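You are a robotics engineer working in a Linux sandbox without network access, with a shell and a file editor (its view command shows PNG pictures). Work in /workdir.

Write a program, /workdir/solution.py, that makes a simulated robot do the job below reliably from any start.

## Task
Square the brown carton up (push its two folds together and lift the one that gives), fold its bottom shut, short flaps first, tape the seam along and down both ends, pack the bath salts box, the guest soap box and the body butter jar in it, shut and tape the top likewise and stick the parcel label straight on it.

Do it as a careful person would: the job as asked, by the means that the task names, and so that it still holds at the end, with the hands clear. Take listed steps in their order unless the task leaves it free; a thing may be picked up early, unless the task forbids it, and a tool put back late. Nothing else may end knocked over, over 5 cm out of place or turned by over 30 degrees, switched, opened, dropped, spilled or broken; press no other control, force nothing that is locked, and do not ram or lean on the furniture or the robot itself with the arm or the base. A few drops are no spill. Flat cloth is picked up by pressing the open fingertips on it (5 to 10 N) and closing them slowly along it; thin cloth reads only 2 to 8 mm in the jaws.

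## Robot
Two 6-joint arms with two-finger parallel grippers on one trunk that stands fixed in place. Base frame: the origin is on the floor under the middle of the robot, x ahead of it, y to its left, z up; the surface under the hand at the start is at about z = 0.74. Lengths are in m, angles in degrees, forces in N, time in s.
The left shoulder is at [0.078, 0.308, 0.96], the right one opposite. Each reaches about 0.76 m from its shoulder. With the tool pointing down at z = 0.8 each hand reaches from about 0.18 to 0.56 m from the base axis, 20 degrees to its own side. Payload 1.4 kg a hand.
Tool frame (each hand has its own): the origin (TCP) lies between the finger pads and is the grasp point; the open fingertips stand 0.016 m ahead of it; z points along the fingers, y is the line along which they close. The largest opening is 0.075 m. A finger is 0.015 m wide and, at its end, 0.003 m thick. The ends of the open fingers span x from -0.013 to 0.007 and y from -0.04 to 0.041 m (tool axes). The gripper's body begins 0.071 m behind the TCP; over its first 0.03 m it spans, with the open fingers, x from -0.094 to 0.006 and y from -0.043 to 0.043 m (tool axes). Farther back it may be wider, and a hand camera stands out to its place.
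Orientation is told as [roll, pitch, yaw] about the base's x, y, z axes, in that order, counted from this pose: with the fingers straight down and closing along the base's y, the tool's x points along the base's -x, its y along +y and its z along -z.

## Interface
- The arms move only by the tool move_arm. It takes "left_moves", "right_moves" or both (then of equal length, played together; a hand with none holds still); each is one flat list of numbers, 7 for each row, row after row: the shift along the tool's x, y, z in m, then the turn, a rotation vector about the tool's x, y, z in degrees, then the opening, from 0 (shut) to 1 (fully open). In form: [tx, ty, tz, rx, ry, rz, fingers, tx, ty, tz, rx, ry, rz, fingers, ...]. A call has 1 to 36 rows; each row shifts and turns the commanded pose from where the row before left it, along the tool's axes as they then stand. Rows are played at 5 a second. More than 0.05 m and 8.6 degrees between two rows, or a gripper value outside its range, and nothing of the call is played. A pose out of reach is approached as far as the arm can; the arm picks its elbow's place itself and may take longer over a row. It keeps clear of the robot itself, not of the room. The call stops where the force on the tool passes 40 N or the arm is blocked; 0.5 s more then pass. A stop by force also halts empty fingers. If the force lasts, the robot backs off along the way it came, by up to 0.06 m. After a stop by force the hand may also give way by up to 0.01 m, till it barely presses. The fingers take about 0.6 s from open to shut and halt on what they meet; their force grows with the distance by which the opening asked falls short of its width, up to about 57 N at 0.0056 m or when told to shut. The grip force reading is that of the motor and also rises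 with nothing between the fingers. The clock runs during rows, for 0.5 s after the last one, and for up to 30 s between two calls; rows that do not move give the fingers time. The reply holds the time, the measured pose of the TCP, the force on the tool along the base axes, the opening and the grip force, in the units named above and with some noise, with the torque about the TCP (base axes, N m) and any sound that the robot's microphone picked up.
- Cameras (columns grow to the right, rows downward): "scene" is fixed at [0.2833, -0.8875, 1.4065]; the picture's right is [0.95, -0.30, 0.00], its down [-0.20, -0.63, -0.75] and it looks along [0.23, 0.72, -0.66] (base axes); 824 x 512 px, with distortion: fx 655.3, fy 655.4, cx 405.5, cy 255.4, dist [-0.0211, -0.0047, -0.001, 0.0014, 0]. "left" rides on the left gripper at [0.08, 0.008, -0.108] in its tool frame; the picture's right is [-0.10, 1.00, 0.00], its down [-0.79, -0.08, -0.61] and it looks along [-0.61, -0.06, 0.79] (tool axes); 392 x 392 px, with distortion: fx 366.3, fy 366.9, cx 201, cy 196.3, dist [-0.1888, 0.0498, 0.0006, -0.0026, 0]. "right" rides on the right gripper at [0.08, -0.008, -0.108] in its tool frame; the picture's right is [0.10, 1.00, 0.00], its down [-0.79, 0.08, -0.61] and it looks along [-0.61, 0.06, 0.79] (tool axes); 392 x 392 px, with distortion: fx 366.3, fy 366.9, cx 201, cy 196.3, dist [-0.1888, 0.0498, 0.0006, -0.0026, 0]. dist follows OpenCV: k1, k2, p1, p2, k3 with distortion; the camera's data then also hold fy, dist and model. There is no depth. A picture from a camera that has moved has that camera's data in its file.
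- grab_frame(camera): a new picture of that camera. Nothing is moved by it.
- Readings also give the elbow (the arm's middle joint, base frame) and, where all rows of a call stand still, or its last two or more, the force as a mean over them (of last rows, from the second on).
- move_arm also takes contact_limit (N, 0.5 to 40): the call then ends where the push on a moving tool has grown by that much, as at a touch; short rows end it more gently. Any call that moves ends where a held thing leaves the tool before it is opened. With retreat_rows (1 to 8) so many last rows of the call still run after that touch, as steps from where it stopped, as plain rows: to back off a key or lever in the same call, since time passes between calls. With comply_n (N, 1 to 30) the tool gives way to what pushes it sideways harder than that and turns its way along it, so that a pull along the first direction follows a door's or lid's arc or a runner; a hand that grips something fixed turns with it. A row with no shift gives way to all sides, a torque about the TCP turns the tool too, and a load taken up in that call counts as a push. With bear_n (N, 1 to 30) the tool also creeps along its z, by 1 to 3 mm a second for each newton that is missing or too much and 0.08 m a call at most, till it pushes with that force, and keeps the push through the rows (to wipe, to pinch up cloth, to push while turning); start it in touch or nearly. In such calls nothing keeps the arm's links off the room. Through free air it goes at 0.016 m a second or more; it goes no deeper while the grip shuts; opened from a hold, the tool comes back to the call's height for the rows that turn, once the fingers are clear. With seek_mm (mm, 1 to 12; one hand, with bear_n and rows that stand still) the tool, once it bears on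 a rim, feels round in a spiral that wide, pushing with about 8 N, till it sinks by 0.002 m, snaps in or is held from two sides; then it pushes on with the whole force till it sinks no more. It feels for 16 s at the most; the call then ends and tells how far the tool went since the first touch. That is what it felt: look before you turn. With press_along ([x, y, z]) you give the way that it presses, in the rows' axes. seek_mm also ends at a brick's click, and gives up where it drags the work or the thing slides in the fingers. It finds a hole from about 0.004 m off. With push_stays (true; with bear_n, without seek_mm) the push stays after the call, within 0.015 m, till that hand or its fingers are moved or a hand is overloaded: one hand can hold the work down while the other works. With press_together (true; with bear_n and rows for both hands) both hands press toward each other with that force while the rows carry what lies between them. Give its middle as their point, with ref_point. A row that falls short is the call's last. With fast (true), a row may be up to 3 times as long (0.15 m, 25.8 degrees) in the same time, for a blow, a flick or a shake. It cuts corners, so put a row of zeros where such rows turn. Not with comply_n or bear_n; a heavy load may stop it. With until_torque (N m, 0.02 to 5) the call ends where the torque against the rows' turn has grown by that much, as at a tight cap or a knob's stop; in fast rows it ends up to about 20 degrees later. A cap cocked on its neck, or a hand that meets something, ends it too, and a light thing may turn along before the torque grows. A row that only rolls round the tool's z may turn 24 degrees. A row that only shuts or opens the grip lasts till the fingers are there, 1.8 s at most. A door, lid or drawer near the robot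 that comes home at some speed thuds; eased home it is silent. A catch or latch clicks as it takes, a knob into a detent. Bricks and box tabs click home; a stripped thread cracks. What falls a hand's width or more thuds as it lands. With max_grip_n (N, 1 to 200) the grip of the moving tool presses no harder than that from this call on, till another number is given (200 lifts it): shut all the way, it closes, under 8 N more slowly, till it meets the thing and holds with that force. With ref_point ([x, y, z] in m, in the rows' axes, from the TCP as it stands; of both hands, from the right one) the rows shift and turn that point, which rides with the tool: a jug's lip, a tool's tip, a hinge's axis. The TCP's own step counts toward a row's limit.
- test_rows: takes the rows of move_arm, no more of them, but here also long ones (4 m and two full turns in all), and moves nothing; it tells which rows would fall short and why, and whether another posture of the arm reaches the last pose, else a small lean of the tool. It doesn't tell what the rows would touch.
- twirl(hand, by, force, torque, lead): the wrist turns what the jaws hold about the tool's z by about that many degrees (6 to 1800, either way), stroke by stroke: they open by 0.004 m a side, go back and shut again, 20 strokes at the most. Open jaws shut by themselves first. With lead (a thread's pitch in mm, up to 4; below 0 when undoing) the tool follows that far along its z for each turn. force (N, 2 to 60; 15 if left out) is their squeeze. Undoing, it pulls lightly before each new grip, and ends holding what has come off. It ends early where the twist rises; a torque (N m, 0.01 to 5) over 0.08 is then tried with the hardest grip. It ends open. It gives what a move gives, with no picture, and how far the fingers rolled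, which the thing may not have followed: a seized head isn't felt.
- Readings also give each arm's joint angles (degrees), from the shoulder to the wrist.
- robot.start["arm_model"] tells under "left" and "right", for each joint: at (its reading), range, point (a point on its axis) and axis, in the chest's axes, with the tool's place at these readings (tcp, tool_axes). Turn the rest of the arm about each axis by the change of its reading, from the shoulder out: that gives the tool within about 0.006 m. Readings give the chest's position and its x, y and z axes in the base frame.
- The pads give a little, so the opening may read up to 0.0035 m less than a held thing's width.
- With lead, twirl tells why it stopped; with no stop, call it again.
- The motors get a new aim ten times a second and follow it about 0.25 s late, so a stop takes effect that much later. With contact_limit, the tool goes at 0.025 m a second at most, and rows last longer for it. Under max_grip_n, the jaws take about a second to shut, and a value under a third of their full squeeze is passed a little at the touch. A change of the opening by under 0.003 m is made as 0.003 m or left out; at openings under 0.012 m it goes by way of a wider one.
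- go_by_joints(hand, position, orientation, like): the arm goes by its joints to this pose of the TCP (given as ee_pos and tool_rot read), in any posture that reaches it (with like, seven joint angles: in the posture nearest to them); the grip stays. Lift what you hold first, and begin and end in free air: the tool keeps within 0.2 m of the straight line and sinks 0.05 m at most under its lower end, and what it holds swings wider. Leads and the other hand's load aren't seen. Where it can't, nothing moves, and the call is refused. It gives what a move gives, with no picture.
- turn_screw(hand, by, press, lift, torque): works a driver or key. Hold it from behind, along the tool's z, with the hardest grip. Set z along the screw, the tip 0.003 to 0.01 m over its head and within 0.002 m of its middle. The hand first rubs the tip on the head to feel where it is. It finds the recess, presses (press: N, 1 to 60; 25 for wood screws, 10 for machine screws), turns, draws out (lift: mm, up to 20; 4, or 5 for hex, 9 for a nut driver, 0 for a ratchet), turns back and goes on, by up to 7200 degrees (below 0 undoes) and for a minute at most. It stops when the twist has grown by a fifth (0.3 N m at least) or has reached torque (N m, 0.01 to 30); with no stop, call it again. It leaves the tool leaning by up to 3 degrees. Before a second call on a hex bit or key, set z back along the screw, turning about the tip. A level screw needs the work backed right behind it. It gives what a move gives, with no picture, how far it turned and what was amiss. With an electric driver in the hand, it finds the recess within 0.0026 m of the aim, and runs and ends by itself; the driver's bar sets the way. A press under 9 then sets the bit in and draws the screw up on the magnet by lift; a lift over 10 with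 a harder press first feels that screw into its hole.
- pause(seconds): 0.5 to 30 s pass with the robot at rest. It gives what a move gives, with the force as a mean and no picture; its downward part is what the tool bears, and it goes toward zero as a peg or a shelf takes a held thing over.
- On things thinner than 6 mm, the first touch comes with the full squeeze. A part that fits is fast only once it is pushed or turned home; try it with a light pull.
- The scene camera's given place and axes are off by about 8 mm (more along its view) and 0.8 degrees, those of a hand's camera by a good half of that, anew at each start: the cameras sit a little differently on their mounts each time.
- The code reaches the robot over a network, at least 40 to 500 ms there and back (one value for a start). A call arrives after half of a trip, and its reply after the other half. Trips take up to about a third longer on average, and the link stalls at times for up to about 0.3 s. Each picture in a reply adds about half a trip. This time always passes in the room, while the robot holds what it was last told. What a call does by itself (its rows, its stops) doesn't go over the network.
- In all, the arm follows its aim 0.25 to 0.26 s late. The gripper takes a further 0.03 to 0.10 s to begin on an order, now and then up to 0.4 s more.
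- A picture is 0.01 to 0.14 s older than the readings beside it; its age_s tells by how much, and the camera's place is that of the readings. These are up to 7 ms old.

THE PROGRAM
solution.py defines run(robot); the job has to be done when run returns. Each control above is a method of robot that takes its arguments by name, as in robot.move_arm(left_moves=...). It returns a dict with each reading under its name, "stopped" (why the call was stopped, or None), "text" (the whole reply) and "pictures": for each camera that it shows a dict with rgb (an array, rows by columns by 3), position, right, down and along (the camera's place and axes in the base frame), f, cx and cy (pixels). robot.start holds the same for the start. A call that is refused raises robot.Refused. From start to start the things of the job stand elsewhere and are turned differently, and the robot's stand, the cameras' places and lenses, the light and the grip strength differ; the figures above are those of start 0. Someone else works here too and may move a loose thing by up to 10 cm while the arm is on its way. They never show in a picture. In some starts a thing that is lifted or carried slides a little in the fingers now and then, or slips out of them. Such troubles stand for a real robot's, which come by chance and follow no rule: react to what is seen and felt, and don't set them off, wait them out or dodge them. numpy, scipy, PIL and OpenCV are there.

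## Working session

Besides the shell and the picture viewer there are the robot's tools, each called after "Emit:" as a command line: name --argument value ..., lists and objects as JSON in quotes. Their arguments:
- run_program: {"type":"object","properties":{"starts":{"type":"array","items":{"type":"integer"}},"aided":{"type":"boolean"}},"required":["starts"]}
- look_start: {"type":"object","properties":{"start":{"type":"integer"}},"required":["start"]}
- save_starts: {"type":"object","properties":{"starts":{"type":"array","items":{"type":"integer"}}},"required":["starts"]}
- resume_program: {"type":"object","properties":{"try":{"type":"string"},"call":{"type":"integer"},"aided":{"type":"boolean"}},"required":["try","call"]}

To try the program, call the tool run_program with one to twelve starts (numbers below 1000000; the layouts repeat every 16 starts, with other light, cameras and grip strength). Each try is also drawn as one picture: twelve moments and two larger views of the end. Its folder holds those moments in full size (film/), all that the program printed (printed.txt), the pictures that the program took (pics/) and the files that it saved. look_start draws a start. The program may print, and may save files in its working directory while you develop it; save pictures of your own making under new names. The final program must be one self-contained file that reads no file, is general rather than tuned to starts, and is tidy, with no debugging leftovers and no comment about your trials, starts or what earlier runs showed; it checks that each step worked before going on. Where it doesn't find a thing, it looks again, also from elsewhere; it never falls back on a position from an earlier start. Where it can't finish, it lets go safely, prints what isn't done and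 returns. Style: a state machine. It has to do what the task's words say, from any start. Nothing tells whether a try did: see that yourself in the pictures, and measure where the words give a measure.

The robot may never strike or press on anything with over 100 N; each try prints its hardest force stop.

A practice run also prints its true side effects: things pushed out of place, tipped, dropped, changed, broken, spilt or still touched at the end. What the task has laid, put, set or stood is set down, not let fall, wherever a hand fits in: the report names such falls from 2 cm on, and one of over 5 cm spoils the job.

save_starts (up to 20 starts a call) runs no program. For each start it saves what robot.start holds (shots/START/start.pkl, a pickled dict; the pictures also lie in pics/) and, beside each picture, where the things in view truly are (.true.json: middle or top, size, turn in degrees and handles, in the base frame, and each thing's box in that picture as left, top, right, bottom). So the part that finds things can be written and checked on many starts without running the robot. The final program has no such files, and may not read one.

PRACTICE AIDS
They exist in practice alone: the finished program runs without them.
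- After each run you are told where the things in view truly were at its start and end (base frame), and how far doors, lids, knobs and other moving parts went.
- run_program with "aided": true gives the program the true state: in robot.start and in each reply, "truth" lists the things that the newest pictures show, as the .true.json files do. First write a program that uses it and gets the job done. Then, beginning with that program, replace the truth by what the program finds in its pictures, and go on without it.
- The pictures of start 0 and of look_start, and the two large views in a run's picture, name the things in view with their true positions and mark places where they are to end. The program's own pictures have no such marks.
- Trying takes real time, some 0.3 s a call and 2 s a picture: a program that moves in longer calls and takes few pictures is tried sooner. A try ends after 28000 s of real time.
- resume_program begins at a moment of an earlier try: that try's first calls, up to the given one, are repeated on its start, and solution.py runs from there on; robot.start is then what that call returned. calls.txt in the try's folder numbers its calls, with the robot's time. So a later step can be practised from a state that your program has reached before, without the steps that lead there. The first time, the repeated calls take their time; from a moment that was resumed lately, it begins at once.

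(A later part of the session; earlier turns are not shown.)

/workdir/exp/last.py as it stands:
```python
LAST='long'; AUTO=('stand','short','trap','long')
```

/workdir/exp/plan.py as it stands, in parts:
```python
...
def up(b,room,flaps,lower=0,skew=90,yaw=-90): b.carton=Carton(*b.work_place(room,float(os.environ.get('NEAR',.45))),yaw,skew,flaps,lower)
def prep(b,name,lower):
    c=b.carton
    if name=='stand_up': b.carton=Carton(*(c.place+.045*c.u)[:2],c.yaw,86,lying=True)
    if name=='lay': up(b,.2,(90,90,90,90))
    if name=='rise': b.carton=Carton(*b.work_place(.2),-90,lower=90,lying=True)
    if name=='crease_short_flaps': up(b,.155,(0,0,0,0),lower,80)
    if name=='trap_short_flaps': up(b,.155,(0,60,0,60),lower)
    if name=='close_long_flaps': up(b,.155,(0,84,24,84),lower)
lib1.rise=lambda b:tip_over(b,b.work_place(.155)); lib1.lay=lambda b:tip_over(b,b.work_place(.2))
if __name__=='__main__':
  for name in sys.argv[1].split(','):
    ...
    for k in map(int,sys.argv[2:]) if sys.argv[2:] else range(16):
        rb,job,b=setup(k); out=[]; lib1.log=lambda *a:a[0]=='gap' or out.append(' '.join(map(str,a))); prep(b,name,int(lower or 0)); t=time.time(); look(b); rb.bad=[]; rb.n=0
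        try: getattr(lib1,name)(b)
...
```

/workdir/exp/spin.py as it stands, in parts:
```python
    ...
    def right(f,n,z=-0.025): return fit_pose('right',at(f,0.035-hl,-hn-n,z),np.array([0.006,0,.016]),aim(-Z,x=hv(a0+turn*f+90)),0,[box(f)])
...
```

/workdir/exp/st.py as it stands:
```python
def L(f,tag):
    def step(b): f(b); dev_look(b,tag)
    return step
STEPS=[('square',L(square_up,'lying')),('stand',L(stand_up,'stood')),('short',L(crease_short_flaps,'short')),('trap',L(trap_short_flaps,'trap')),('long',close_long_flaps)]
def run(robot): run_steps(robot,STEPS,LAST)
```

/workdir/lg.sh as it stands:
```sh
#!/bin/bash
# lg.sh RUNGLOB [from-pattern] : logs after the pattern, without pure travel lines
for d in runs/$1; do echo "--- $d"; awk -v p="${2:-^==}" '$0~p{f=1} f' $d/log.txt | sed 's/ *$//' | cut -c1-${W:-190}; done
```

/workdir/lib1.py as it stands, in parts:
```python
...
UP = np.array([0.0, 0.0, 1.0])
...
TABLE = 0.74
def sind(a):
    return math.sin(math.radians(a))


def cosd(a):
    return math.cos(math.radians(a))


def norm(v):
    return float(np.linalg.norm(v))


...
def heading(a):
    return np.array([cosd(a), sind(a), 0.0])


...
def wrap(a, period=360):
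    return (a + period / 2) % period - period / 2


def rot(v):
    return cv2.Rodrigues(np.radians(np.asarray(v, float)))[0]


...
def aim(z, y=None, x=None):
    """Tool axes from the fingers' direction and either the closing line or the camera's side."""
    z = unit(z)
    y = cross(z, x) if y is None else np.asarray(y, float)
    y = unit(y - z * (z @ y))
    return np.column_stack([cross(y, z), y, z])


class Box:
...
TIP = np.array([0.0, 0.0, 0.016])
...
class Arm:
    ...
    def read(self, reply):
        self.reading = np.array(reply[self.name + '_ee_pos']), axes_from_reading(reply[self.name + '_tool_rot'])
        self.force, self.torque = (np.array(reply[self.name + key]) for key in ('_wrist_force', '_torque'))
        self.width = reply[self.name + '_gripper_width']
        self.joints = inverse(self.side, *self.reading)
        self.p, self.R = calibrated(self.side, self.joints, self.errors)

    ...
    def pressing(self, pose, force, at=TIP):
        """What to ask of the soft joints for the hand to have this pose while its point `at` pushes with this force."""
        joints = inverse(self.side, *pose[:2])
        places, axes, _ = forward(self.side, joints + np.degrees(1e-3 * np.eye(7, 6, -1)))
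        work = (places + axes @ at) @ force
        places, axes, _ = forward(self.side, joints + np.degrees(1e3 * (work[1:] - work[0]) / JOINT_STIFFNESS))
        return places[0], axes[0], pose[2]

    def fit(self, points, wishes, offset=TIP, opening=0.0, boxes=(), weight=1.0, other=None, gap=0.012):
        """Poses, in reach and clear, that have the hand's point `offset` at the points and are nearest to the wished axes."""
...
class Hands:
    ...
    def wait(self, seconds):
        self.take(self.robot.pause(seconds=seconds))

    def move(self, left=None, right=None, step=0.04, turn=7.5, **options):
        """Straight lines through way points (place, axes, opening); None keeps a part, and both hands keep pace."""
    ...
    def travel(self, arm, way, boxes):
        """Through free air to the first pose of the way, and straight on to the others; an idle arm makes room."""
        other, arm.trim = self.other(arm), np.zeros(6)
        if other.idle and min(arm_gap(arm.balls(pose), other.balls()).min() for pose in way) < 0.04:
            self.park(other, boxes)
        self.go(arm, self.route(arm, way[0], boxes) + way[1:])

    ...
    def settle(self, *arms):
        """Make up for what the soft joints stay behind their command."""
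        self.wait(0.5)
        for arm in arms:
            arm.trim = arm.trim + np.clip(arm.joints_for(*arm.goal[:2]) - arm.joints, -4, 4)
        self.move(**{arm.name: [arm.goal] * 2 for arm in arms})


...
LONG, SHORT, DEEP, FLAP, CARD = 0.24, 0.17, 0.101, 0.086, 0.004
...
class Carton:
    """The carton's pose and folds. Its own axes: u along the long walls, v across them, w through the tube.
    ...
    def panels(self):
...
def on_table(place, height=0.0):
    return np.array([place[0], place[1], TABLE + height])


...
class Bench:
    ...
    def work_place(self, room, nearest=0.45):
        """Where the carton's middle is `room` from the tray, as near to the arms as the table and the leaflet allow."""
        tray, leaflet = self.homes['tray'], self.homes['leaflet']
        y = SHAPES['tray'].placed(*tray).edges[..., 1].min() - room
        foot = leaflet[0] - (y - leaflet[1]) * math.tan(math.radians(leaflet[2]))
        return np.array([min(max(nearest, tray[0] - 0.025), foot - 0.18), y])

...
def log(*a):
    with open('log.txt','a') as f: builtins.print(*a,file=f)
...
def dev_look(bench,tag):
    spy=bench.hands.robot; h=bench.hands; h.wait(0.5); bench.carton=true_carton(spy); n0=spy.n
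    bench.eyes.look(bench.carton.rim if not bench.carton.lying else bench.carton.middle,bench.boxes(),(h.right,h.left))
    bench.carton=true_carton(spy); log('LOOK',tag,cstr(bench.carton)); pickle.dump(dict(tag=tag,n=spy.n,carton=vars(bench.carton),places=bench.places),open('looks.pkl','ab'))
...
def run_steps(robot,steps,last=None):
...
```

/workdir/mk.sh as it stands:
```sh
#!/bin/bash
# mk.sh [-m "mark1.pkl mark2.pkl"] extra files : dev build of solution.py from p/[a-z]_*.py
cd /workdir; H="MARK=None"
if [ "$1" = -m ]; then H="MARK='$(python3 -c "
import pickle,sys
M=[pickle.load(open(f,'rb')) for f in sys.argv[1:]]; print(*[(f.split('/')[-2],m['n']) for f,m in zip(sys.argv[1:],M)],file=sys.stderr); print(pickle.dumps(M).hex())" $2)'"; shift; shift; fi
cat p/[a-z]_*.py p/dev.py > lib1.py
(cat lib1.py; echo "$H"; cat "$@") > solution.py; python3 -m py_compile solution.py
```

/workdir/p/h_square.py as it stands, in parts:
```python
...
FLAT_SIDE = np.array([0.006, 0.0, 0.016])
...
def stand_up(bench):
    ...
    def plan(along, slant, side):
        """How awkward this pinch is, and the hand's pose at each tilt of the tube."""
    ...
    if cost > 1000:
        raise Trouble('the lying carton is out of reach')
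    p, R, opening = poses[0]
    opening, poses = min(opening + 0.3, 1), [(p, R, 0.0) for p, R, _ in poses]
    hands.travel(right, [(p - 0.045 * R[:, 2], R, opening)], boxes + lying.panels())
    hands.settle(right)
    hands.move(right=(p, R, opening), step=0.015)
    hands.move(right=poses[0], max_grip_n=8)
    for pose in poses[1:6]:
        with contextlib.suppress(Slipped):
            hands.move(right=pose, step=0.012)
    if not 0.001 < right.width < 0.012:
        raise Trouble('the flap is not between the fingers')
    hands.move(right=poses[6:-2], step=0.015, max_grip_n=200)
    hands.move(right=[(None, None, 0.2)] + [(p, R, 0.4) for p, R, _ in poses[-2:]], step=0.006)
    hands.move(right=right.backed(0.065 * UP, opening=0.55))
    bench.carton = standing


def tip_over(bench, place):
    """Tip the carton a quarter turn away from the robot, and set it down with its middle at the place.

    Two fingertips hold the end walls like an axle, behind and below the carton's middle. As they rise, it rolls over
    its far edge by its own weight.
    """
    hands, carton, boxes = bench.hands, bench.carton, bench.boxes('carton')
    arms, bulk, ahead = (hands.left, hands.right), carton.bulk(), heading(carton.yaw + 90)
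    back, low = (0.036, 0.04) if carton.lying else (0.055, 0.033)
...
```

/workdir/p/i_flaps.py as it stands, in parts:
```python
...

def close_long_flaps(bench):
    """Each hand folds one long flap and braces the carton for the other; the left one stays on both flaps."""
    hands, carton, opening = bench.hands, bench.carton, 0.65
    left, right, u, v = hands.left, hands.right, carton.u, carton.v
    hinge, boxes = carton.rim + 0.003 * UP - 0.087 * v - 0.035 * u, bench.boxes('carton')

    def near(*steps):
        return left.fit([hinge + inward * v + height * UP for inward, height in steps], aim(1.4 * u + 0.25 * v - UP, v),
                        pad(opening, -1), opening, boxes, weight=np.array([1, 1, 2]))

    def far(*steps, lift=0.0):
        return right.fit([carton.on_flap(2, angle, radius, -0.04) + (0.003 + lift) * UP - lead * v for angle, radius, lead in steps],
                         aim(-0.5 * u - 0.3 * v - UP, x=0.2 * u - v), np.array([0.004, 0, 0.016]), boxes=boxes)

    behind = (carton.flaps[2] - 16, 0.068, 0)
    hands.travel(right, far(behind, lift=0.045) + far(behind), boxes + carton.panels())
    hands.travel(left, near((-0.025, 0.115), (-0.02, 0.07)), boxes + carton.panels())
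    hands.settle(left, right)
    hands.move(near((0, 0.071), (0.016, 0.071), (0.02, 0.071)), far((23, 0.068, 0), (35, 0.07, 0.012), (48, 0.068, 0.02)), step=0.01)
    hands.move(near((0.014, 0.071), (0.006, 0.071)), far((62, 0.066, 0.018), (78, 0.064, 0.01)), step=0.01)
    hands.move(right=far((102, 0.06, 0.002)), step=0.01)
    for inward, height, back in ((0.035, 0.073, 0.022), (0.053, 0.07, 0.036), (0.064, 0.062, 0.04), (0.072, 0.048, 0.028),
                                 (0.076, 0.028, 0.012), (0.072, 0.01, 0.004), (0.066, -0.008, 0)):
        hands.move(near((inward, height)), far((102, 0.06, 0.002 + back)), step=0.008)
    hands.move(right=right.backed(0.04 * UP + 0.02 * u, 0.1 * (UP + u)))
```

```bash
cd /workdir && ./lg.sh "088*"
```

```text
--- runs/088_start5
== stand
grasp [ 0.02 30.   -1.  ] (38,30,25,22,30,40,48,58,65,72,80,80,82) 53
#104 R(375,-258,932)e(-1,2,1)f(0,0,3)w48 lie(518,-208,-92,85)(0,0,0,0) t0 z828
#107 R(377,-259,931)e(0,0,0)f(4,-3,0)w48 lie(518,-208,-92,85)(0,0,0,0) t0 z828
#109 R(404,-237,906)e(-4,2,-2)f(-4,0,2)w48 lie(518,-208,-92,85)(0,0,0,0) t0 z828
#111 R(411,-237,914)e(2,1,6)f(2,-3,0)w19 lie(522,-207,-91,86)(0,0,-3,0) t0 z828
#113 R(418,-231,941)e(0,0,1)f(2,-1,-2)w9 lie(511,-202,-93,85)(0,0,-9,0) t6 z836
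#115 R(425,-223,966)e(-1,0,-2)f(1,-1,-5)w3 up(514,-199,-92,67)(-12,0,0,0) t11 z848
#117 R(433,-214,989)e(-2,0,-4)f(-1,-1,-6)w3 up(525,-189,-91,63)(0,0,0,0) t10 z873
#119 R(445,-208,1012)e(1,-1,1)f(1,-1,-5)w3 up(522,-182,-91,73)(0,0,0,0) t16 z884
#121 R(455,-199,1028)e(2,-1,4)f(-3,1,-3)w3 up(497,-170,-89,79)(0,0,0,0) t32 z889
#123 R(537,-174,1036)e(19,-1,14)f(-2,-1,8)w3 legs(503,-146,-88,84)(0,0,0,0) t64 z896
#125 R(558,-168,1003)e(12,4,23)f(-2,-1,18)w29 legs(489,-127,-100,87)(0,0,1,0) t90 z876
#127 R(560,-168,1070)e(2,-1,2)f(4,-1,2)w41 legs(487,-128,-101,88)(0,0,1,0) t90 z876
#130 R(394,-72,1094)e(-4,2,-2)f(3,0,2)w75 legs(487,-128,-101,88)(0,0,1,0) t90 z876
#132 L(468,-3,1077)e(0,1,6)f(-8,-1,-2)w75 legs(487,-128,-101,88)(0,0,1,0) t90 z876
LOOK stood legs(487,-128,-101,88)(0,0,1,0)
MARK stand 136
== short
#138 L(505,-9,998)e(1,-3,4)f(-7,4,-3)w45 legs(487,-128,-101,88)(0,0,1,0) t90 z876
#140 R(451,-248,991)e(-7,-1,-2)f(7,-1,2)w45 legs(487,-128,-101,88)(0,0,1,0) t90 z876
#143 L(503,-6,993)e(-1,0,-1)f(-8,3,-1)w45 R(458,-247,992)e(-1,0,-1)f(-1,0,-3)w45 legs(487,-128,-101,88)(0,0,1,0) t90 z876
#145 L(498,-81,916)e(3,4,2)f(2,-2,5)w45 R(483,-164,916)e(6,4,6)f(-7,0,1)w45 legs(495,-130,-102,89)(0,107,1,109) t90 z876
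#148 L(496,-54,1028)e(2,2,-3)f(7,-5,3)w45 R(476,-195,1033)e(7,1,3)f(-6,0,-2)w45 legs(496,-132,-101,89)(0,60,1,61) t90 z876
#151 R(411,-134,1113)e(2,-2,-3)f(4,-1,2)w75 legs(496,-132,-101,89)(0,60,1,61) t90 z876
#153 L(438,-32,1110)e(0,4,-6)f(4,-1,0)w75 legs(496,-132,-101,89)(0,60,1,61) t90 z876
LOOK short legs(496,-132,-101,89)(0,60,1,61)
MARK short 157
== trap
lean 24
#159 L(500,-29,1027)e(0,1,0)f(1,0,1)w0 legs(496,-132,-101,89)(0,60,1,61) t90 z876
#161 L(492,-66,921)e(-1,-1,-2)f(10,-5,3)w0 legs(496,-132,-101,89)(0,60,1,97) t90 z876
#164 L(493,-66,923)e(-1,-1,0)f(10,-6,2)w0 legs(496,-132,-101,89)(0,60,1,95) t90 z876
#166 R(557,-214,1029)e(-3,1,-1)f(0,0,2)w75 legs(496,-132,-101,89)(0,60,1,95) t90 z876
#169 R(560,-215,1029)e(0,0,0)f(3,1,3)w75 legs(496,-132,-101,89)(0,60,1,94) t90 z876
#171 R(575,-220,942)e(-5,-1,4)f(0,1,5)w75 legs(503,-135,-99,88)(0,90,0,94) t90 z876
#173 R(582,-215,933)e(10,2,11)f(0,0,9)w3 legs(511,-134,-101,89)(0,86,25,94) t90 z876
#175 R(579,-216,931)e(5,2,7)f(2,1,5)w3 legs(511,-135,-101,90)(0,88,51,94) t90 z876
#177 L(512,14,1041)e(3,1,-3)f(6,-3,2)w0 legs(511,-135,-101,90)(0,88,51,87) t90 z876
#180 R(510,-202,1012)e(10,1,5)f(0,0,-2)w44 legs(491,-128,-102,89)(0,86,26,83) t90 z876
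#183 R(447,-174,1125)e(3,2,-1)f(0,-1,-3)w75 legs(491,-128,-102,89)(0,86,26,83) t90 z876
#185 L(462,-8,1081)e(0,1,-4)f(11,0,2)w75 legs(491,-128,-102,89)(0,86,26,83) t90 z876
LOOK trap legs(491,-128,-102,89)(0,86,26,83)
MARK trap 189
== long
#191 R(564,-187,1043)e(1,-1,0)f(-7,1,-2)w0 legs(491,-128,-102,89)(0,86,26,83) t90 z876
#193 R(564,-182,1004)e(2,3,5)f(-10,2,-4)w0 legs(491,-128,-102,89)(0,86,26,83) t90 z876
#195 L(410,-72,999)e(-7,2,-3)f(5,-3,2)w49 legs(491,-128,-102,89)(0,86,26,83) t90 z876
#198 L(417,-73,1002)e(0,1,0)f(-3,2,-2)w49 R(560,-186,994)e(-2,0,-4)f(11,-1,2)w0 legs(491,-128,-102,89)(0,86,26,83) t90 z876
#200 L(446,-79,1004)e(-10,4,1)f(-12,6,-2)w49 R(521,-177,974)e(16,-5,-4)f(12,-2,4)w0 legs(463,-140,-118,90)(13,86,28,83) t90 z876
#202 L(432,-77,1003)e(-10,3,0)f(6,-1,6)w49 R(520,-180,941)e(17,-8,-4)f(-4,-3,0)w0 legs(446,-139,-122,89)(14,86,29,84) t90 z876
#204 R(527,-177,928)e(14,-4,8)f(2,-8,17)w0 legs(446,-139,-122,89)(14,86,26,83) t90 z876
#206 L(441,-78,1001)e(-29,7,-4)f(-17,8,-3)w50 R(519,-173,925)e(26,-4,6)f(9,-8,17)w0 legs(438,-134,-122,89)(22,83,21,83) t92 z879
#208 L(446,-80,999)e(-41,9,-3)f(-19,9,1)w50 R(518,-172,924)e(38,-6,5)f(12,-10,19)w0 legs(438,-134,-123,91)(24,84,22,84) t93 z880
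#210 L(450,-82,997)e(-47,9,2)f(-16,9,6)w50 R(517,-172,925)e(42,-7,5)f(8,-12,18)w0 legs(438,-134,-123,91)(27,84,22,84) t93 z880
#212 L(499,-92,987)e(-8,1,6)f(-2,1,3)w49 R(502,-165,926)e(16,3,6)f(0,-2,9)w0 legs(419,-121,-124,90)(18,83,14,82) t93 z879
#214 L(507,-93,962)e(-4,1,2)f(6,-4,5)w49 R(506,-167,926)e(6,4,7)f(-6,-2,7)w0 legs(422,-123,-124,90)(18,83,11,82) t93 z880
#216 L(505,-92,943)e(-2,1,1)f(9,-5,4)w49 R(507,-173,919)e(-1,0,-1)f(-10,1,0)w0 legs(426,-123,-126,89)(18,82,14,83) t93 z880
#218 L(502,-93,926)e(1,-1,2)f(10,-5,2)w49 R(509,-173,916)e(-2,0,-3)f(-3,0,-2)w0 legs(426,-123,-126,89)(18,81,15,97) t93 z880
#220 R(488,-274,1009)e(-1,-3,-7)f(8,-1,4)w0 legs(426,-123,-126,89)(18,81,15,97) t93 z880
MARK long 220
```

```bash
cd /workdir && grep -l "mark('long')" exp/*.py; ls -t exp/f*.py exp/q*.py; cat exp/fold.py
```

```text
exp/br.py
exp/fold.py
exp/s2.py
exp/s3.py
exp/s4.py
exp/s5.py
exp/s6.py
exp/s7.py
exp/fing.py
exp/q3.py
exp/q2.py
exp/q1.py
exp/fold.py
exp/flip.py
exp/f1.py
def frame(b):
    """middle of the standing carton's upper rim, u (to the right), v (away), w (along the short walls)"""
    T=b.truth; c=T['brown carton']; u=hv(c['yaw']); s=1
    if u[1]>0: u=-u; s=-1
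    v=np.cross(Z,u); a=T['brown carton left wall']['now']
    f=np.array(c['centre']); k=np.array(T['brown carton back wall']['centre'])
    sg=np.sign((k-f)@v); w=s*u*cosd(a)+sg*v*sind(a)
    m=f+0.085*w; top=f[2]+0.0505; m[2]=top
    return m,u,v,w*sg
def fold_short(b,overs=(110,110),g=0.6):
    m,u,v,w=frame(b); print('frame',I(m*1000),u,w)
    A=np.column_stack([u,v,Z]); boxes=[(m+s*0.1*w,A,np.array([0.12,0.017,0.087])) for s in (-1,1)]
    def path(s,angles,r=0.062):
        side='left' if s<0 else 'right'
        tips=[m+s*0.122*u-0.005*w+r*(Z*cosd(a)-s*u*sind(a)) for a in angles]
        wish=aim(-Z-s*0.45*u+0.35*v,y=-u)
        return fit_path(side,tips,(0,-s*0.0375*g,0.016),wish,g,boxes,gap=0.008)
    l,r=path(-1,[-20])[0],path(1,[-20])[0]
    b.go(L=by_joints(b.L,l[0]-0.06*u,l[1],g)+[l],quiet=True); print(I(l[1][:,2]*100),I(r[1][:,2]*100))
    b.go(R=[(b.R.cp+0.03*Z-0.02*v,None,g)],quiet=True)
    b.go(R=by_joints(b.R,r[0]+0.03*Z-0.02*v+0.02*u,r[1],g)+[r],quiet=True); b.look()
    def do(A,**k):
        L,R=path(-1,A),path(1,A); b.go(L=L,R=R,step=0.01,**k); b.look(); return L,R
    for A in ((0,15,30),(45,60),(75,90),(100,overs[0])): L,R=do(A)
    print(I(L[-1][1][:,2]*100),I(R[-1][1][:,2]*100))
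    do((90,70,50,30),quiet=True)
    for o in overs[1:]:
        do((50,70,90,o)); do((90,70,50),quiet=True)
    b.mark('short')
def fold_long(b):
    m,u,v,w=frame(b); m=m+0.003*Z; print('frame',I(m*1000),u,w)
    def at(s,a,r=0.065): return m+s*0.089*v+s*0.055*u+r*(Z*cosd(a)-s*v*sind(a))
    def path(s,tips):
        if s<0: return fit_path('left',tips,(0,-0.0375,0.016),aim(-Z+0.8*u+0.55*v,y=v),1.0,weight=(1,1,2))
        return fit_path('right',tips,(0,-0.0375*0.6,0.016),aim(-Z-0.7*u,y=-v),0.6,weight=(1,1,2))
    l=path(-1,[m-0.12*v-0.1*u+0.12*Z,at(-1,-20)+0.05*Z,at(-1,-20)])
    r=path(1,[m+0.11*u+0.03*v+0.105*Z,m+0.075*u+0.115*v+0.105*Z,at(1,-22)])
    print(I(l[-1][1][:,2]*100),I(r[-1][1][:,2]*100),I(l[-1][1][:,1]*100),I(r[-1][1][:,1]*100))
    b.go(L=(b.L.cp+0.05*Z-0.06*u-0.03*v,),R=(b.R.cp+0.05*Z+0.06*u-0.02*v,),quiet=True); b.look()
    b.go(L=by_joints(b.L,*l[0])+l[1:],quiet=True); b.look()
    b.go(R=by_joints(b.R,*r[0])+r[1:],quiet=True); b.look()
    b.mark('ready')
    def do(A,**k):
        L,R=[path(s,[at(s,a) for a in A]) for s in (-1,1)]; b.go(L=L,R=R,step=0.01,**k); b.look(); return L,R
    for A in ((0,15),(30,),(45,60),(75,90)): L,R=do(A)
    b.mark('long')
    do((70,50,30),quiet=True)
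```

```bash
cd /workdir && cat exp/s7.py | head -70; cat runs/054*/log.txt | cut -c1-200 | tail -40
```

```text
def both_long(b,g=0.65):
    m,u,v,w=frame(b); print('frame',I(m*1000),u,w)
    off=np.array([0,-0.0375*g,0.016]); H=m+0.003*Z-0.087*v-0.035*u
    def left(tips): return fit_path('left',tips,off,aim(-Z+1.4*u+0.25*v,y=v),g,weight=(1,1,2))
    def at(a,r=0.068,lead=0): return m+0.003*Z+(0.087-lead)*v+0.04*u+r*(Z*cosd(a)-v*sind(a))+0.002*(Z*sind(a)+v*cosd(a))
    def right(tips): return fit_path('right',tips,(0.004,0,0.016),aim(-Z-0.5*u-0.3*v,x=-v+0.2*u),0,need=2)
    l=left([H-0.05*v+0.115*Z-0.08*u,H-0.025*v+0.115*Z-0.02*u,H-0.02*v+0.07*Z]); r=right([at(8,.068)+0.04*Z,at(8)])
    print(I(r[-1][1][:,2]*100))
    assert b.go(R=by_joints(b.R,*r[0])+r[1:],quiet=True)
    assert b.go(L=by_joints(b.L,*l[0])+l[1:],quiet=True); b.look()
    b.go(L=left([H+d*v+0.071*Z for d in (0,0.016,0.02)]),R=right([at(23),at(35,.07,.012),at(48,.068,.02)]),step=0.01); b.look()
    b.go(L=left([H+d*v+0.071*Z for d in (0.014,0.006)]),R=right([at(62,.066,.018),at(78,.064,.01)]),step=0.01); b.look()
    b.go(R=right([at(102,.06,.002)]),step=0.01); b.look()
    b.mark('far')
    r0=b.R.cp.copy(); m=frame(b)[0]; H=m+0.003*Z-0.087*v-0.035*u
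    def show():
        b.look(); m1=frame(b)[0]; t=b.L.p+b.L.R@off-H; print('    tip v,z',I([1000*(t@v-(m1-m)@v),1000*t[2]]))
    for dv,z,back in ((0.035,.073,.022),(0.053,.07,.036),(0.064,.062,.04),(0.072,.048,.028),(0.076,.028,.012),(0.072,.01,.004),(0.066,-.008,0)):
        b.go(L=left([H+dv*v+z*Z]),R=(r0-back*v,),step=0.008); show(); print('    ',b.R.tq,b.L.tq)
    b.go(R=shifted(b.R,0.04*Z+0.02*u,0.1*Z+0.1*u)); b.look()
    b.mark('long')
def run(robot):
    b=Bot(robot); b.restore(MARK); b.look()
    both_long(b)
(28,43,-86)
   carton (356,-269,876) -84.0 90 bbf=24 bw=90 fbf=-1 ftf=1 lbf=84 ltf=1 lw=90 rbf=84 rw=90
#90 t117.2 L p(375,-217,1011) e(-15,-2,-1) eR(-1,3,-2) f(-11,8,-3) w49 R p(498,-301,997) e(34,3,5) eR(1,-8,0) f(10,0,9) w0 
   carton (351,-269,876) -87.0 90 bbf=29 btf=-2 bw=90 fbf=8 ftf=3 lbf=84 ltf=1 lw=90 rbf=85 rw=90
#92 t118.6 L p(369,-218,1008) e(-8,-2,-4) eR(0,2,-2) f(6,-8,3) w49 R p(480,-302,964) e(17,2,4) eR(1,-4,-1) f(-4,2,3) w0 
   carton (347,-267,876) -94.0 90 bbf=66 btf=-2 bw=89 fbf=5 ftf=3 lbf=89 ltf=1 lw=91 rbf=88 rw=91
#94 t119.9 R p(479,-301,944) e(5,2,10) eR(1,-2,-1) f(-3,-3,17) w0 
   carton (348,-267,876) -94.0 90 bbf=90 btf=-2 bw=89 fbf=4 ftf=2 lbf=90 ltf=1 lw=91 rbf=90 rw=91
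MARK far 95
#96 t121.2 L p(378,-220,1006) e(-19,5,-8) eR(2,4,-2) f(-13,13,0) w49 R p(474,-302,942) e(22,3,8) eR(1,-6,-1) f(7,-3,18) w0 
   carton (349,-267,876) -94.0 90 bbf=90 btf=-1 bw=89 fbf=10 ftf=2 lbf=90 ltf=1 lw=91 rbf=90 rw=91
    tip v,z (14,66)
     [-0.12 -0.08 -0.08] [ 0.05  0.05 -0.1 ]
#98 t122.4 L p(387,-219,1003) e(-29,3,-7) eR(1,7,-3) f(-14,12,-2) w49 R p(475,-303,942) e(36,4,7) eR(2,-9,-1) f(7,-2,14) w0 
   carton (351,-267,876) -94.0 90 bbf=90 bw=89 fbf=14 ftf=1 lbf=90 ltf=1 lw=91 rbf=90 rw=91
    tip v,z (20,65)
     [-0.12 -0.19 -0.05] [ 0.02  0.12 -0.06]
#100 t123.6 L p(396,-220,999) e(-31,1,-4) eR(1,7,-3) f(-14,11,3) w49 R p(475,-303,941) e(40,4,7) eR(2,-10,-1) f(10,-1,17) w0 
   carton (351,-267,876) -94.0 90 bbf=90 bw=89 fbf=27 ftf=1 lbf=90 ltf=1 lw=91 rbf=90 rw=91
    tip v,z (29,61)
     [-0.12 -0.18 -0.12] [ 0.21  0.3  -0.08]
#102 t124.9 L p(409,-221,990) e(-25,0,1) eR(0,6,-3) f(-8,6,7) w49 R p(478,-302,942) e(31,3,8) eR(2,-9,-1) f(4,-3,17) w0 
   carton (353,-267,876) -94.0 90 bbf=90 btf=1 bw=89 fbf=48 lbf=90 ltf=1 lw=91 rbf=90 rw=91
    tip v,z (40,51)
     [-0.02 -0.3   0.01] [ 0.16  0.35 -0.12]
#104 t126.1 L p(428,-230,979) e(-10,-10,10) eR(-3,2,-2) f(2,-5,7) w49 R p(478,-302,944) e(15,2,10) eR(1,-5,0) f(-1,-3,17) w0 
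   carton (348,-267,876) -94.0 90 bbf=90 btf=-2 bw=89 fbf=74 ftf=2 lbf=90 ltf=1 lw=91 rbf=90 rw=91
    tip v,z (64,40)
     [-0.08 -0.25  0.08] [ 0.    0.32 -0.12]
#106 t127.4 L p(436,-230,963) e(1,-10,12) eR(-3,-1,-1) f(7,-8,6) w49 R p(475,-301,944) e(5,2,10) eR(1,-2,0) f(-3,-3,15) w0 
   carton (344,-267,876) -94.0 90 bbf=90 btf=-4 bw=89 fbf=90 ftf=5 lbf=90 ltf=1 lw=91 rbf=90 rw=91
    tip v,z (76,23)
     [-0.06 -0.17  0.11] [ 0.    0.24 -0.03]
#108 t128.7 L p(435,-237,961) e(6,-16,28) eR(-6,-3,-1) f(3,-3,10) w49 R p(475,-301,944) e(1,2,10) eR(1,-1,0) f(-4,-3,16) w0 
   carton (344,-267,876) -94.0 90 bbf=90 btf=-4 bw=89 fbf=90 ftf=5 lbf=90 ltf=1 lw=91 rbf=90 rw=91
    tip v,z (75,21)
     [-0.07 -0.12  0.08] [ 0.    0.24 -0.08]
#110 t130.4 R p(477,-400,1030) e(-2,0,-3) eR(0,1,-1) f(1,-1,-2) w0 
   carton (347,-267,876) -94.0 90 bbf=81 btf=-2 bw=89 fbf=90 ftf=3 lbf=90 ltf=1 lw=91 rbf=90 rw=91
MARK long 111
```

```bash
cd /workdir && python3 - <<'E'
s=open('/workdir/p/h_square.py').read()
j=s.index('def tip_over')
s=s[:j]+'''def carry(bench, axle, way, force, lean=1.0):
    """Hold the end walls between two fingertips, which make an axle through this point, and take it along the way.

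    The way has (point, yaw, tilt) for the axle and the carton on it; the tilt is the carton's own doing.
    """
    hands, carton, boxes = bench.hands, bench.carton, bench.boxes('carton')
    arms, bulk = (hands.left, hands.right), carton.bulk()

    def hold(arm, point, yaw, tilt, force=0.0, gap=0.0, lift=0.0):
        spin = rot(wrap(yaw - carton.yaw) * UP)
        inward, turn = arm.side * heading(yaw), spin @ rot(tilt * carton.u)
        body = Box(point + turn @ (bulk.centre - axle), turn @ bulk.axes, bulk.half)
        wish = rot((ROLL * tilt - 20) * heading(yaw)) @ aim(lean * inward - UP, x=0.15 * inward - heading(yaw + 90))
        pose, = arm.fit([point - (LONG / 2 + CARD + 0.002 + gap) * inward + lift * UP], wish, FLAT_SIDE, boxes=boxes + [body])
        return arm.pressing(pose, force * inward, FLAT_SIDE)

    def both(*steps, **options):
        hands.move(*([hold(arm, *step) for step in steps] for arm in arms), **options)

    start, end = (axle, carton.yaw, 0), way[-1]
    for arm in arms:
        hands.travel(arm, [hold(arm, *start, 0, *off) for off in ((0.035, 0.1), (0.025, 0.02), (0.015, 0))], bench.boxes())
    hands.settle(*arms)
    both(start, (*start, force), step=0.008)
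    gap = norm(hands.left.tip(FLAT_SIDE) - hands.right.tip(FLAT_SIDE)) - LONG - 2 * CARD
    log('gap', gap)
    for step in way:
        both((*step, force), step=0.012)
    both(end, (*end, 0, 0.015), step=0.01)
    both((*end, 0, 0.04, 0.05), (*end, 0, 0.05, 0.11))


def shift(bench, place, yaw=-90):
    """Slide the standing carton."""
    carton = bench.carton
    axle = carton.middle + 0.015 * UP
    carry(bench, axle, [(axle + share * (on_table(place) - carton.place), carton.yaw + share * wrap(yaw - carton.yaw), 0)
                        for share in (0.33, 0.67, 1)], 4)
    bench.carton = Carton(*place, yaw, carton.skew, carton.flaps, carton.lower)


def tip_over(bench, place):
    """Tip the taped carton a quarter turn away from the robot, and set it down with its middle at the place.

    The axle lies behind and below its middle. As that rises, the carton rolls over its far edge by its own weight.
    """
    carton, bulk, ahead = bench.carton, bench.carton.bulk(), heading(bench.carton.yaw + 90)
    back, low = (0.036, 0.04) if carton.lying else (0.055, 0.033)
    axle = carton.middle - back * ahead - low * UP
    front, height = np.abs(ahead @ bulk.axes) @ bulk.half + (bulk.centre - axle) @ ahead, axle[2] - TABLE
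    peak, top = math.degrees(math.atan2(front, height)), math.hypot(front, height) + 0.012
    heights = [(tilt, front * sind(tilt) + height * cosd(tilt)) for tilt in np.linspace(0, peak, 6)[1:-1]]
    start, end, way = on_table(axle), on_table(place) - [low, 0, 0], []
    for tilt, height in heights + [(peak, top), (90, top), (90, front - 0.003)]:
        share = min(tilt / peak, 1)
        way.append((start + share * (end - start) + height * UP, carton.yaw + share * wrap(-90 - carton.yaw), tilt))
    carry(bench, axle, way, SQ)
    bench.carton = Carton(*place, -90, lower=90, lying=not carton.lying)


SQ, ROLL = 9, 0.5


'''
s=s.replace("""    for pose in poses[1:6]:
        with contextlib.suppress(Slipped):
            hands.move(right=pose, step=0.012)
""","""    for pose in poses[1:6]:
        with contextlib.suppress(Slipped):
            hands.move(right=pose, step=0.012, max_grip_n=8 if right.width > 0.012 else 200)
""").replace("poses[6:-2], step=0.015, max_grip_n=200)","poses[6:-2], step=0.015, max_grip_n=200)")
open('/workdir/p/h_square.py','w').write(s)
s=open('/workdir/p/i_flaps.py').read()
j=s.index('def close_long_flaps')
s=s[:j]+'''def crease_long_flap(bench, flap):
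    """One hand folds a long flap flat, and lets it spring back; the other braces the wall across from it."""
    hands, carton, boxes = bench.hands, bench.carton, bench.boxes('carton')
    pusher, brace = (hands.right, hands.left) if flap == 2 else (hands.left, hands.right)
    u, v = carton.u, carton.v

    def tip(arm, inward, height, push=0.0, press=0.0):
        towards = arm.side * v
        point = carton.rim - (SHORT / 2 + CARD + 0.004 - inward) * towards + height * UP
        wish = aim(arm.side * u + 0.15 * towards - UP, x=-arm.side * u - UP)
        pose, = arm.fit([point], wish, boxes=boxes + (carton.panels() if arm is brace else []), weight=np.array([1, 1, 2]))
        return arm.pressing(pose, push * towards - press * UP)

    for arm, height in ((brace, -0.014), (pusher, 0.05)):
        hands.travel(arm, [tip(arm, -0.035, 0.11), tip(arm, -0.03, height + 0.02), tip(arm, -0.008 - 0.014 * (arm is pusher), height)],
                     boxes + carton.panels())
    hands.settle(brace, pusher)
    fresh = np.clip(1 - carton.flaps[flap] / 25, 0, 1)
    for step in ((0.01, 0.05, 6 * fresh, 0), (0.04, 0.05, 4 + 2 * fresh, 2), (0.055, 0.035, 3.5, 4), (0.06, 0.018, 1.5, 5), (0.06, 0.002, 0, 8)):
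        hands.move(**{pusher.name: tip(pusher, *step), brace.name: tip(brace, 0, -0.014, step[2])}, step=0.008)
    hands.wait(1)
    hands.move(**{pusher.name: [tip(pusher, 0.055, 0.02), tip(pusher, 0.035, 0.06), tip(pusher, 0, 0.11)],
                  brace.name: [tip(brace, -0.005, -0.014), tip(brace, -0.025, 0.01), tip(brace, -0.035, 0.11)]}, step=0.015)
    carton.flaps[flap] = 50


def hold_shut(bench):
    """The left hand's open fingers press both creased long flaps flat, and stay on them."""
    hands, left, carton, boxes = bench.hands, bench.hands.left, bench.carton, bench.boxes('carton')

    def fork(height, force=0.0):
        pose, = left.fit([carton.rim - 0.08 * carton.u + height * UP], aim(carton.u - UP, carton.v), TIP, 1.0, boxes)
        return left.pressing(pose, -force * UP)

    hands.travel(left, [fork(0.11), fork(0.075)], boxes + carton.panels())
    hands.settle(left)
    hands.move([fork(0.04), fork(0.005, 10), fork(0.002, 16)], step=0.008)
    log('fork', left.tip()[2] - carton.rim[2])


'''
open('/workdir/p/i_flaps.py','w').write(s)
s=open('/workdir/exp/plan.py').read()
s=s.replace("    if name=='close_long_flaps': up(b,.155,(0,84,24,84),lower)","""    if name=='far': up(b,.155,(0,84,24,84),lower)
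    if name=='near': up(b,.155,(0,88,50,88),lower)
    if name=='hold_shut': up(b,.155,(50,88,50,88),lower)
    if name=='slide': up(b,.13,(0,0,0,0),lower,yaw=-102)""").replace("if __name__","lib1.far=lambda b:crease_long_flap(b,2); lib1.near=lambda b:crease_long_flap(b,0); lib1.slide=lambda b:shift(b,b.work_place(.155))\nif __name__").replace("a[0]=='gap'","a[0] in('gap','fork')")
open('/workdir/exp/plan.py','w').write(s)
open('/workdir/exp/st.py','w').write('''def L(f,tag):
    def step(b): f(b); dev_look(b,tag)
    return step
def long2(b): crease_long_flap(b,2); crease_long_flap(b,0)
STEPS=[('square',L(square_up,'lying')),('stand',L(stand_up,'stood')),('shift',L(lambda b:shift(b,b.work_place(.155)),'shift')),('short',L(crease_short_flaps,'short')),('trap',L(trap_short_flaps,'trap')),('long',L(long2,'long')),('hold',hold_shut)]
def run(robot): run_steps(robot,STEPS,LAST)
''')
E
echo "LAST='hold'; AUTO=('shift','long','hold')" > exp/last.py
./mk.sh -m "runs/088_start5/mark_stand.pkl runs/087_start6/mark_stand.pkl" exp/st.py exp/last.py; python3 exp/plan.py slide,far,near,hold_shut 0 1 5 6 9 10 13 & python3 exp/plan.py slide:90,far:90,near:90,hold_shut:90 0 1 5 6 9 10 13 > /tmp/o.txt; wait; cat /tmp/o.txt
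```

```text
slide
slide:90
  6 #8lroom-10 2s
far:90
  13 #6rslack3-1 #10arms-7 3s
near:90
  0 #2arms-2 2s
  1 #2arms-1 #3arms-7 #5arms-2 2s
  6 #4rslack3-1 #5rslack3-1 #6rslack3-1 2s
  9 #3arms-28 #5rslack3-3 #5arms-6 #6rslack3-3 #6arms-4 #7rslack3-2 #10arms-4 2s
  13 #2arms-44 #3arms-16 #4arms-17 #5arms-13 2s
hold_shut:90('088_start5', 136) ('087_start6', 151)
Traceback (most recent call last):
  File "/workdir/exp/plan.py", line 51, in <module>
    rb,job,b=setup(k); out=[]; lib1.log=lambda *a:a[0] in('gap','fork') or out.append(' '.join(map(str,a))); prep(b,name,int(lower or 0)); t=time.time(); look(b); rb.bad=[]; rb.n=0
                                                                                                                                                          ~~~~^^^
  File "/workdir/exp/plan.py", line 32, in look
    def look(b): b.eyes.look(b.carton.rim if not b.carton.lying else b.carton.middle,b.boxes(),(b.hands.right,b.hands.left))
                 ~~~~~~~~~~~^^^^^^^^^^^^^^^^^^^^^^^^^^^^^^^^^^^^^^^^^^^^^^^^^^^^^^^^^^^^^^^^^^^^^^^^^^^^^^^^^^^^^^^^^^^^^^^^
  File "/workdir/lib1.py", line 866, in look
    self.go_to(arm, rows[cost.argmin()], boxes)
    ~~~~~~~~~~^^^^^^^^^^^^^^^^^^^^^^^^^^^^^^^^^
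  File "/workdir/lib1.py", line 850, in go_to
    self.hands.travel(arm, [(places[0], axes[0], 1.0)], boxes)
    ~~~~~~~~~~~~~~~~~^^^^^^^^^^^^^^^^^^^^^^^^^^^^^^^^^^^^^^^^^
  File "/workdir/lib1.py", line 439, in travel
    self.go(arm, self.route(arm, way[0], boxes) + way[1:])
                 ~~~~~~~~~~^^^^^^^^^^^^^^^^^^^^
  File "/workdir/lib1.py", line 425, in route
    raise Trouble('no clear way for the ' + arm.name + ' arm')
lib1.Trouble: no clear way for the right arm
```

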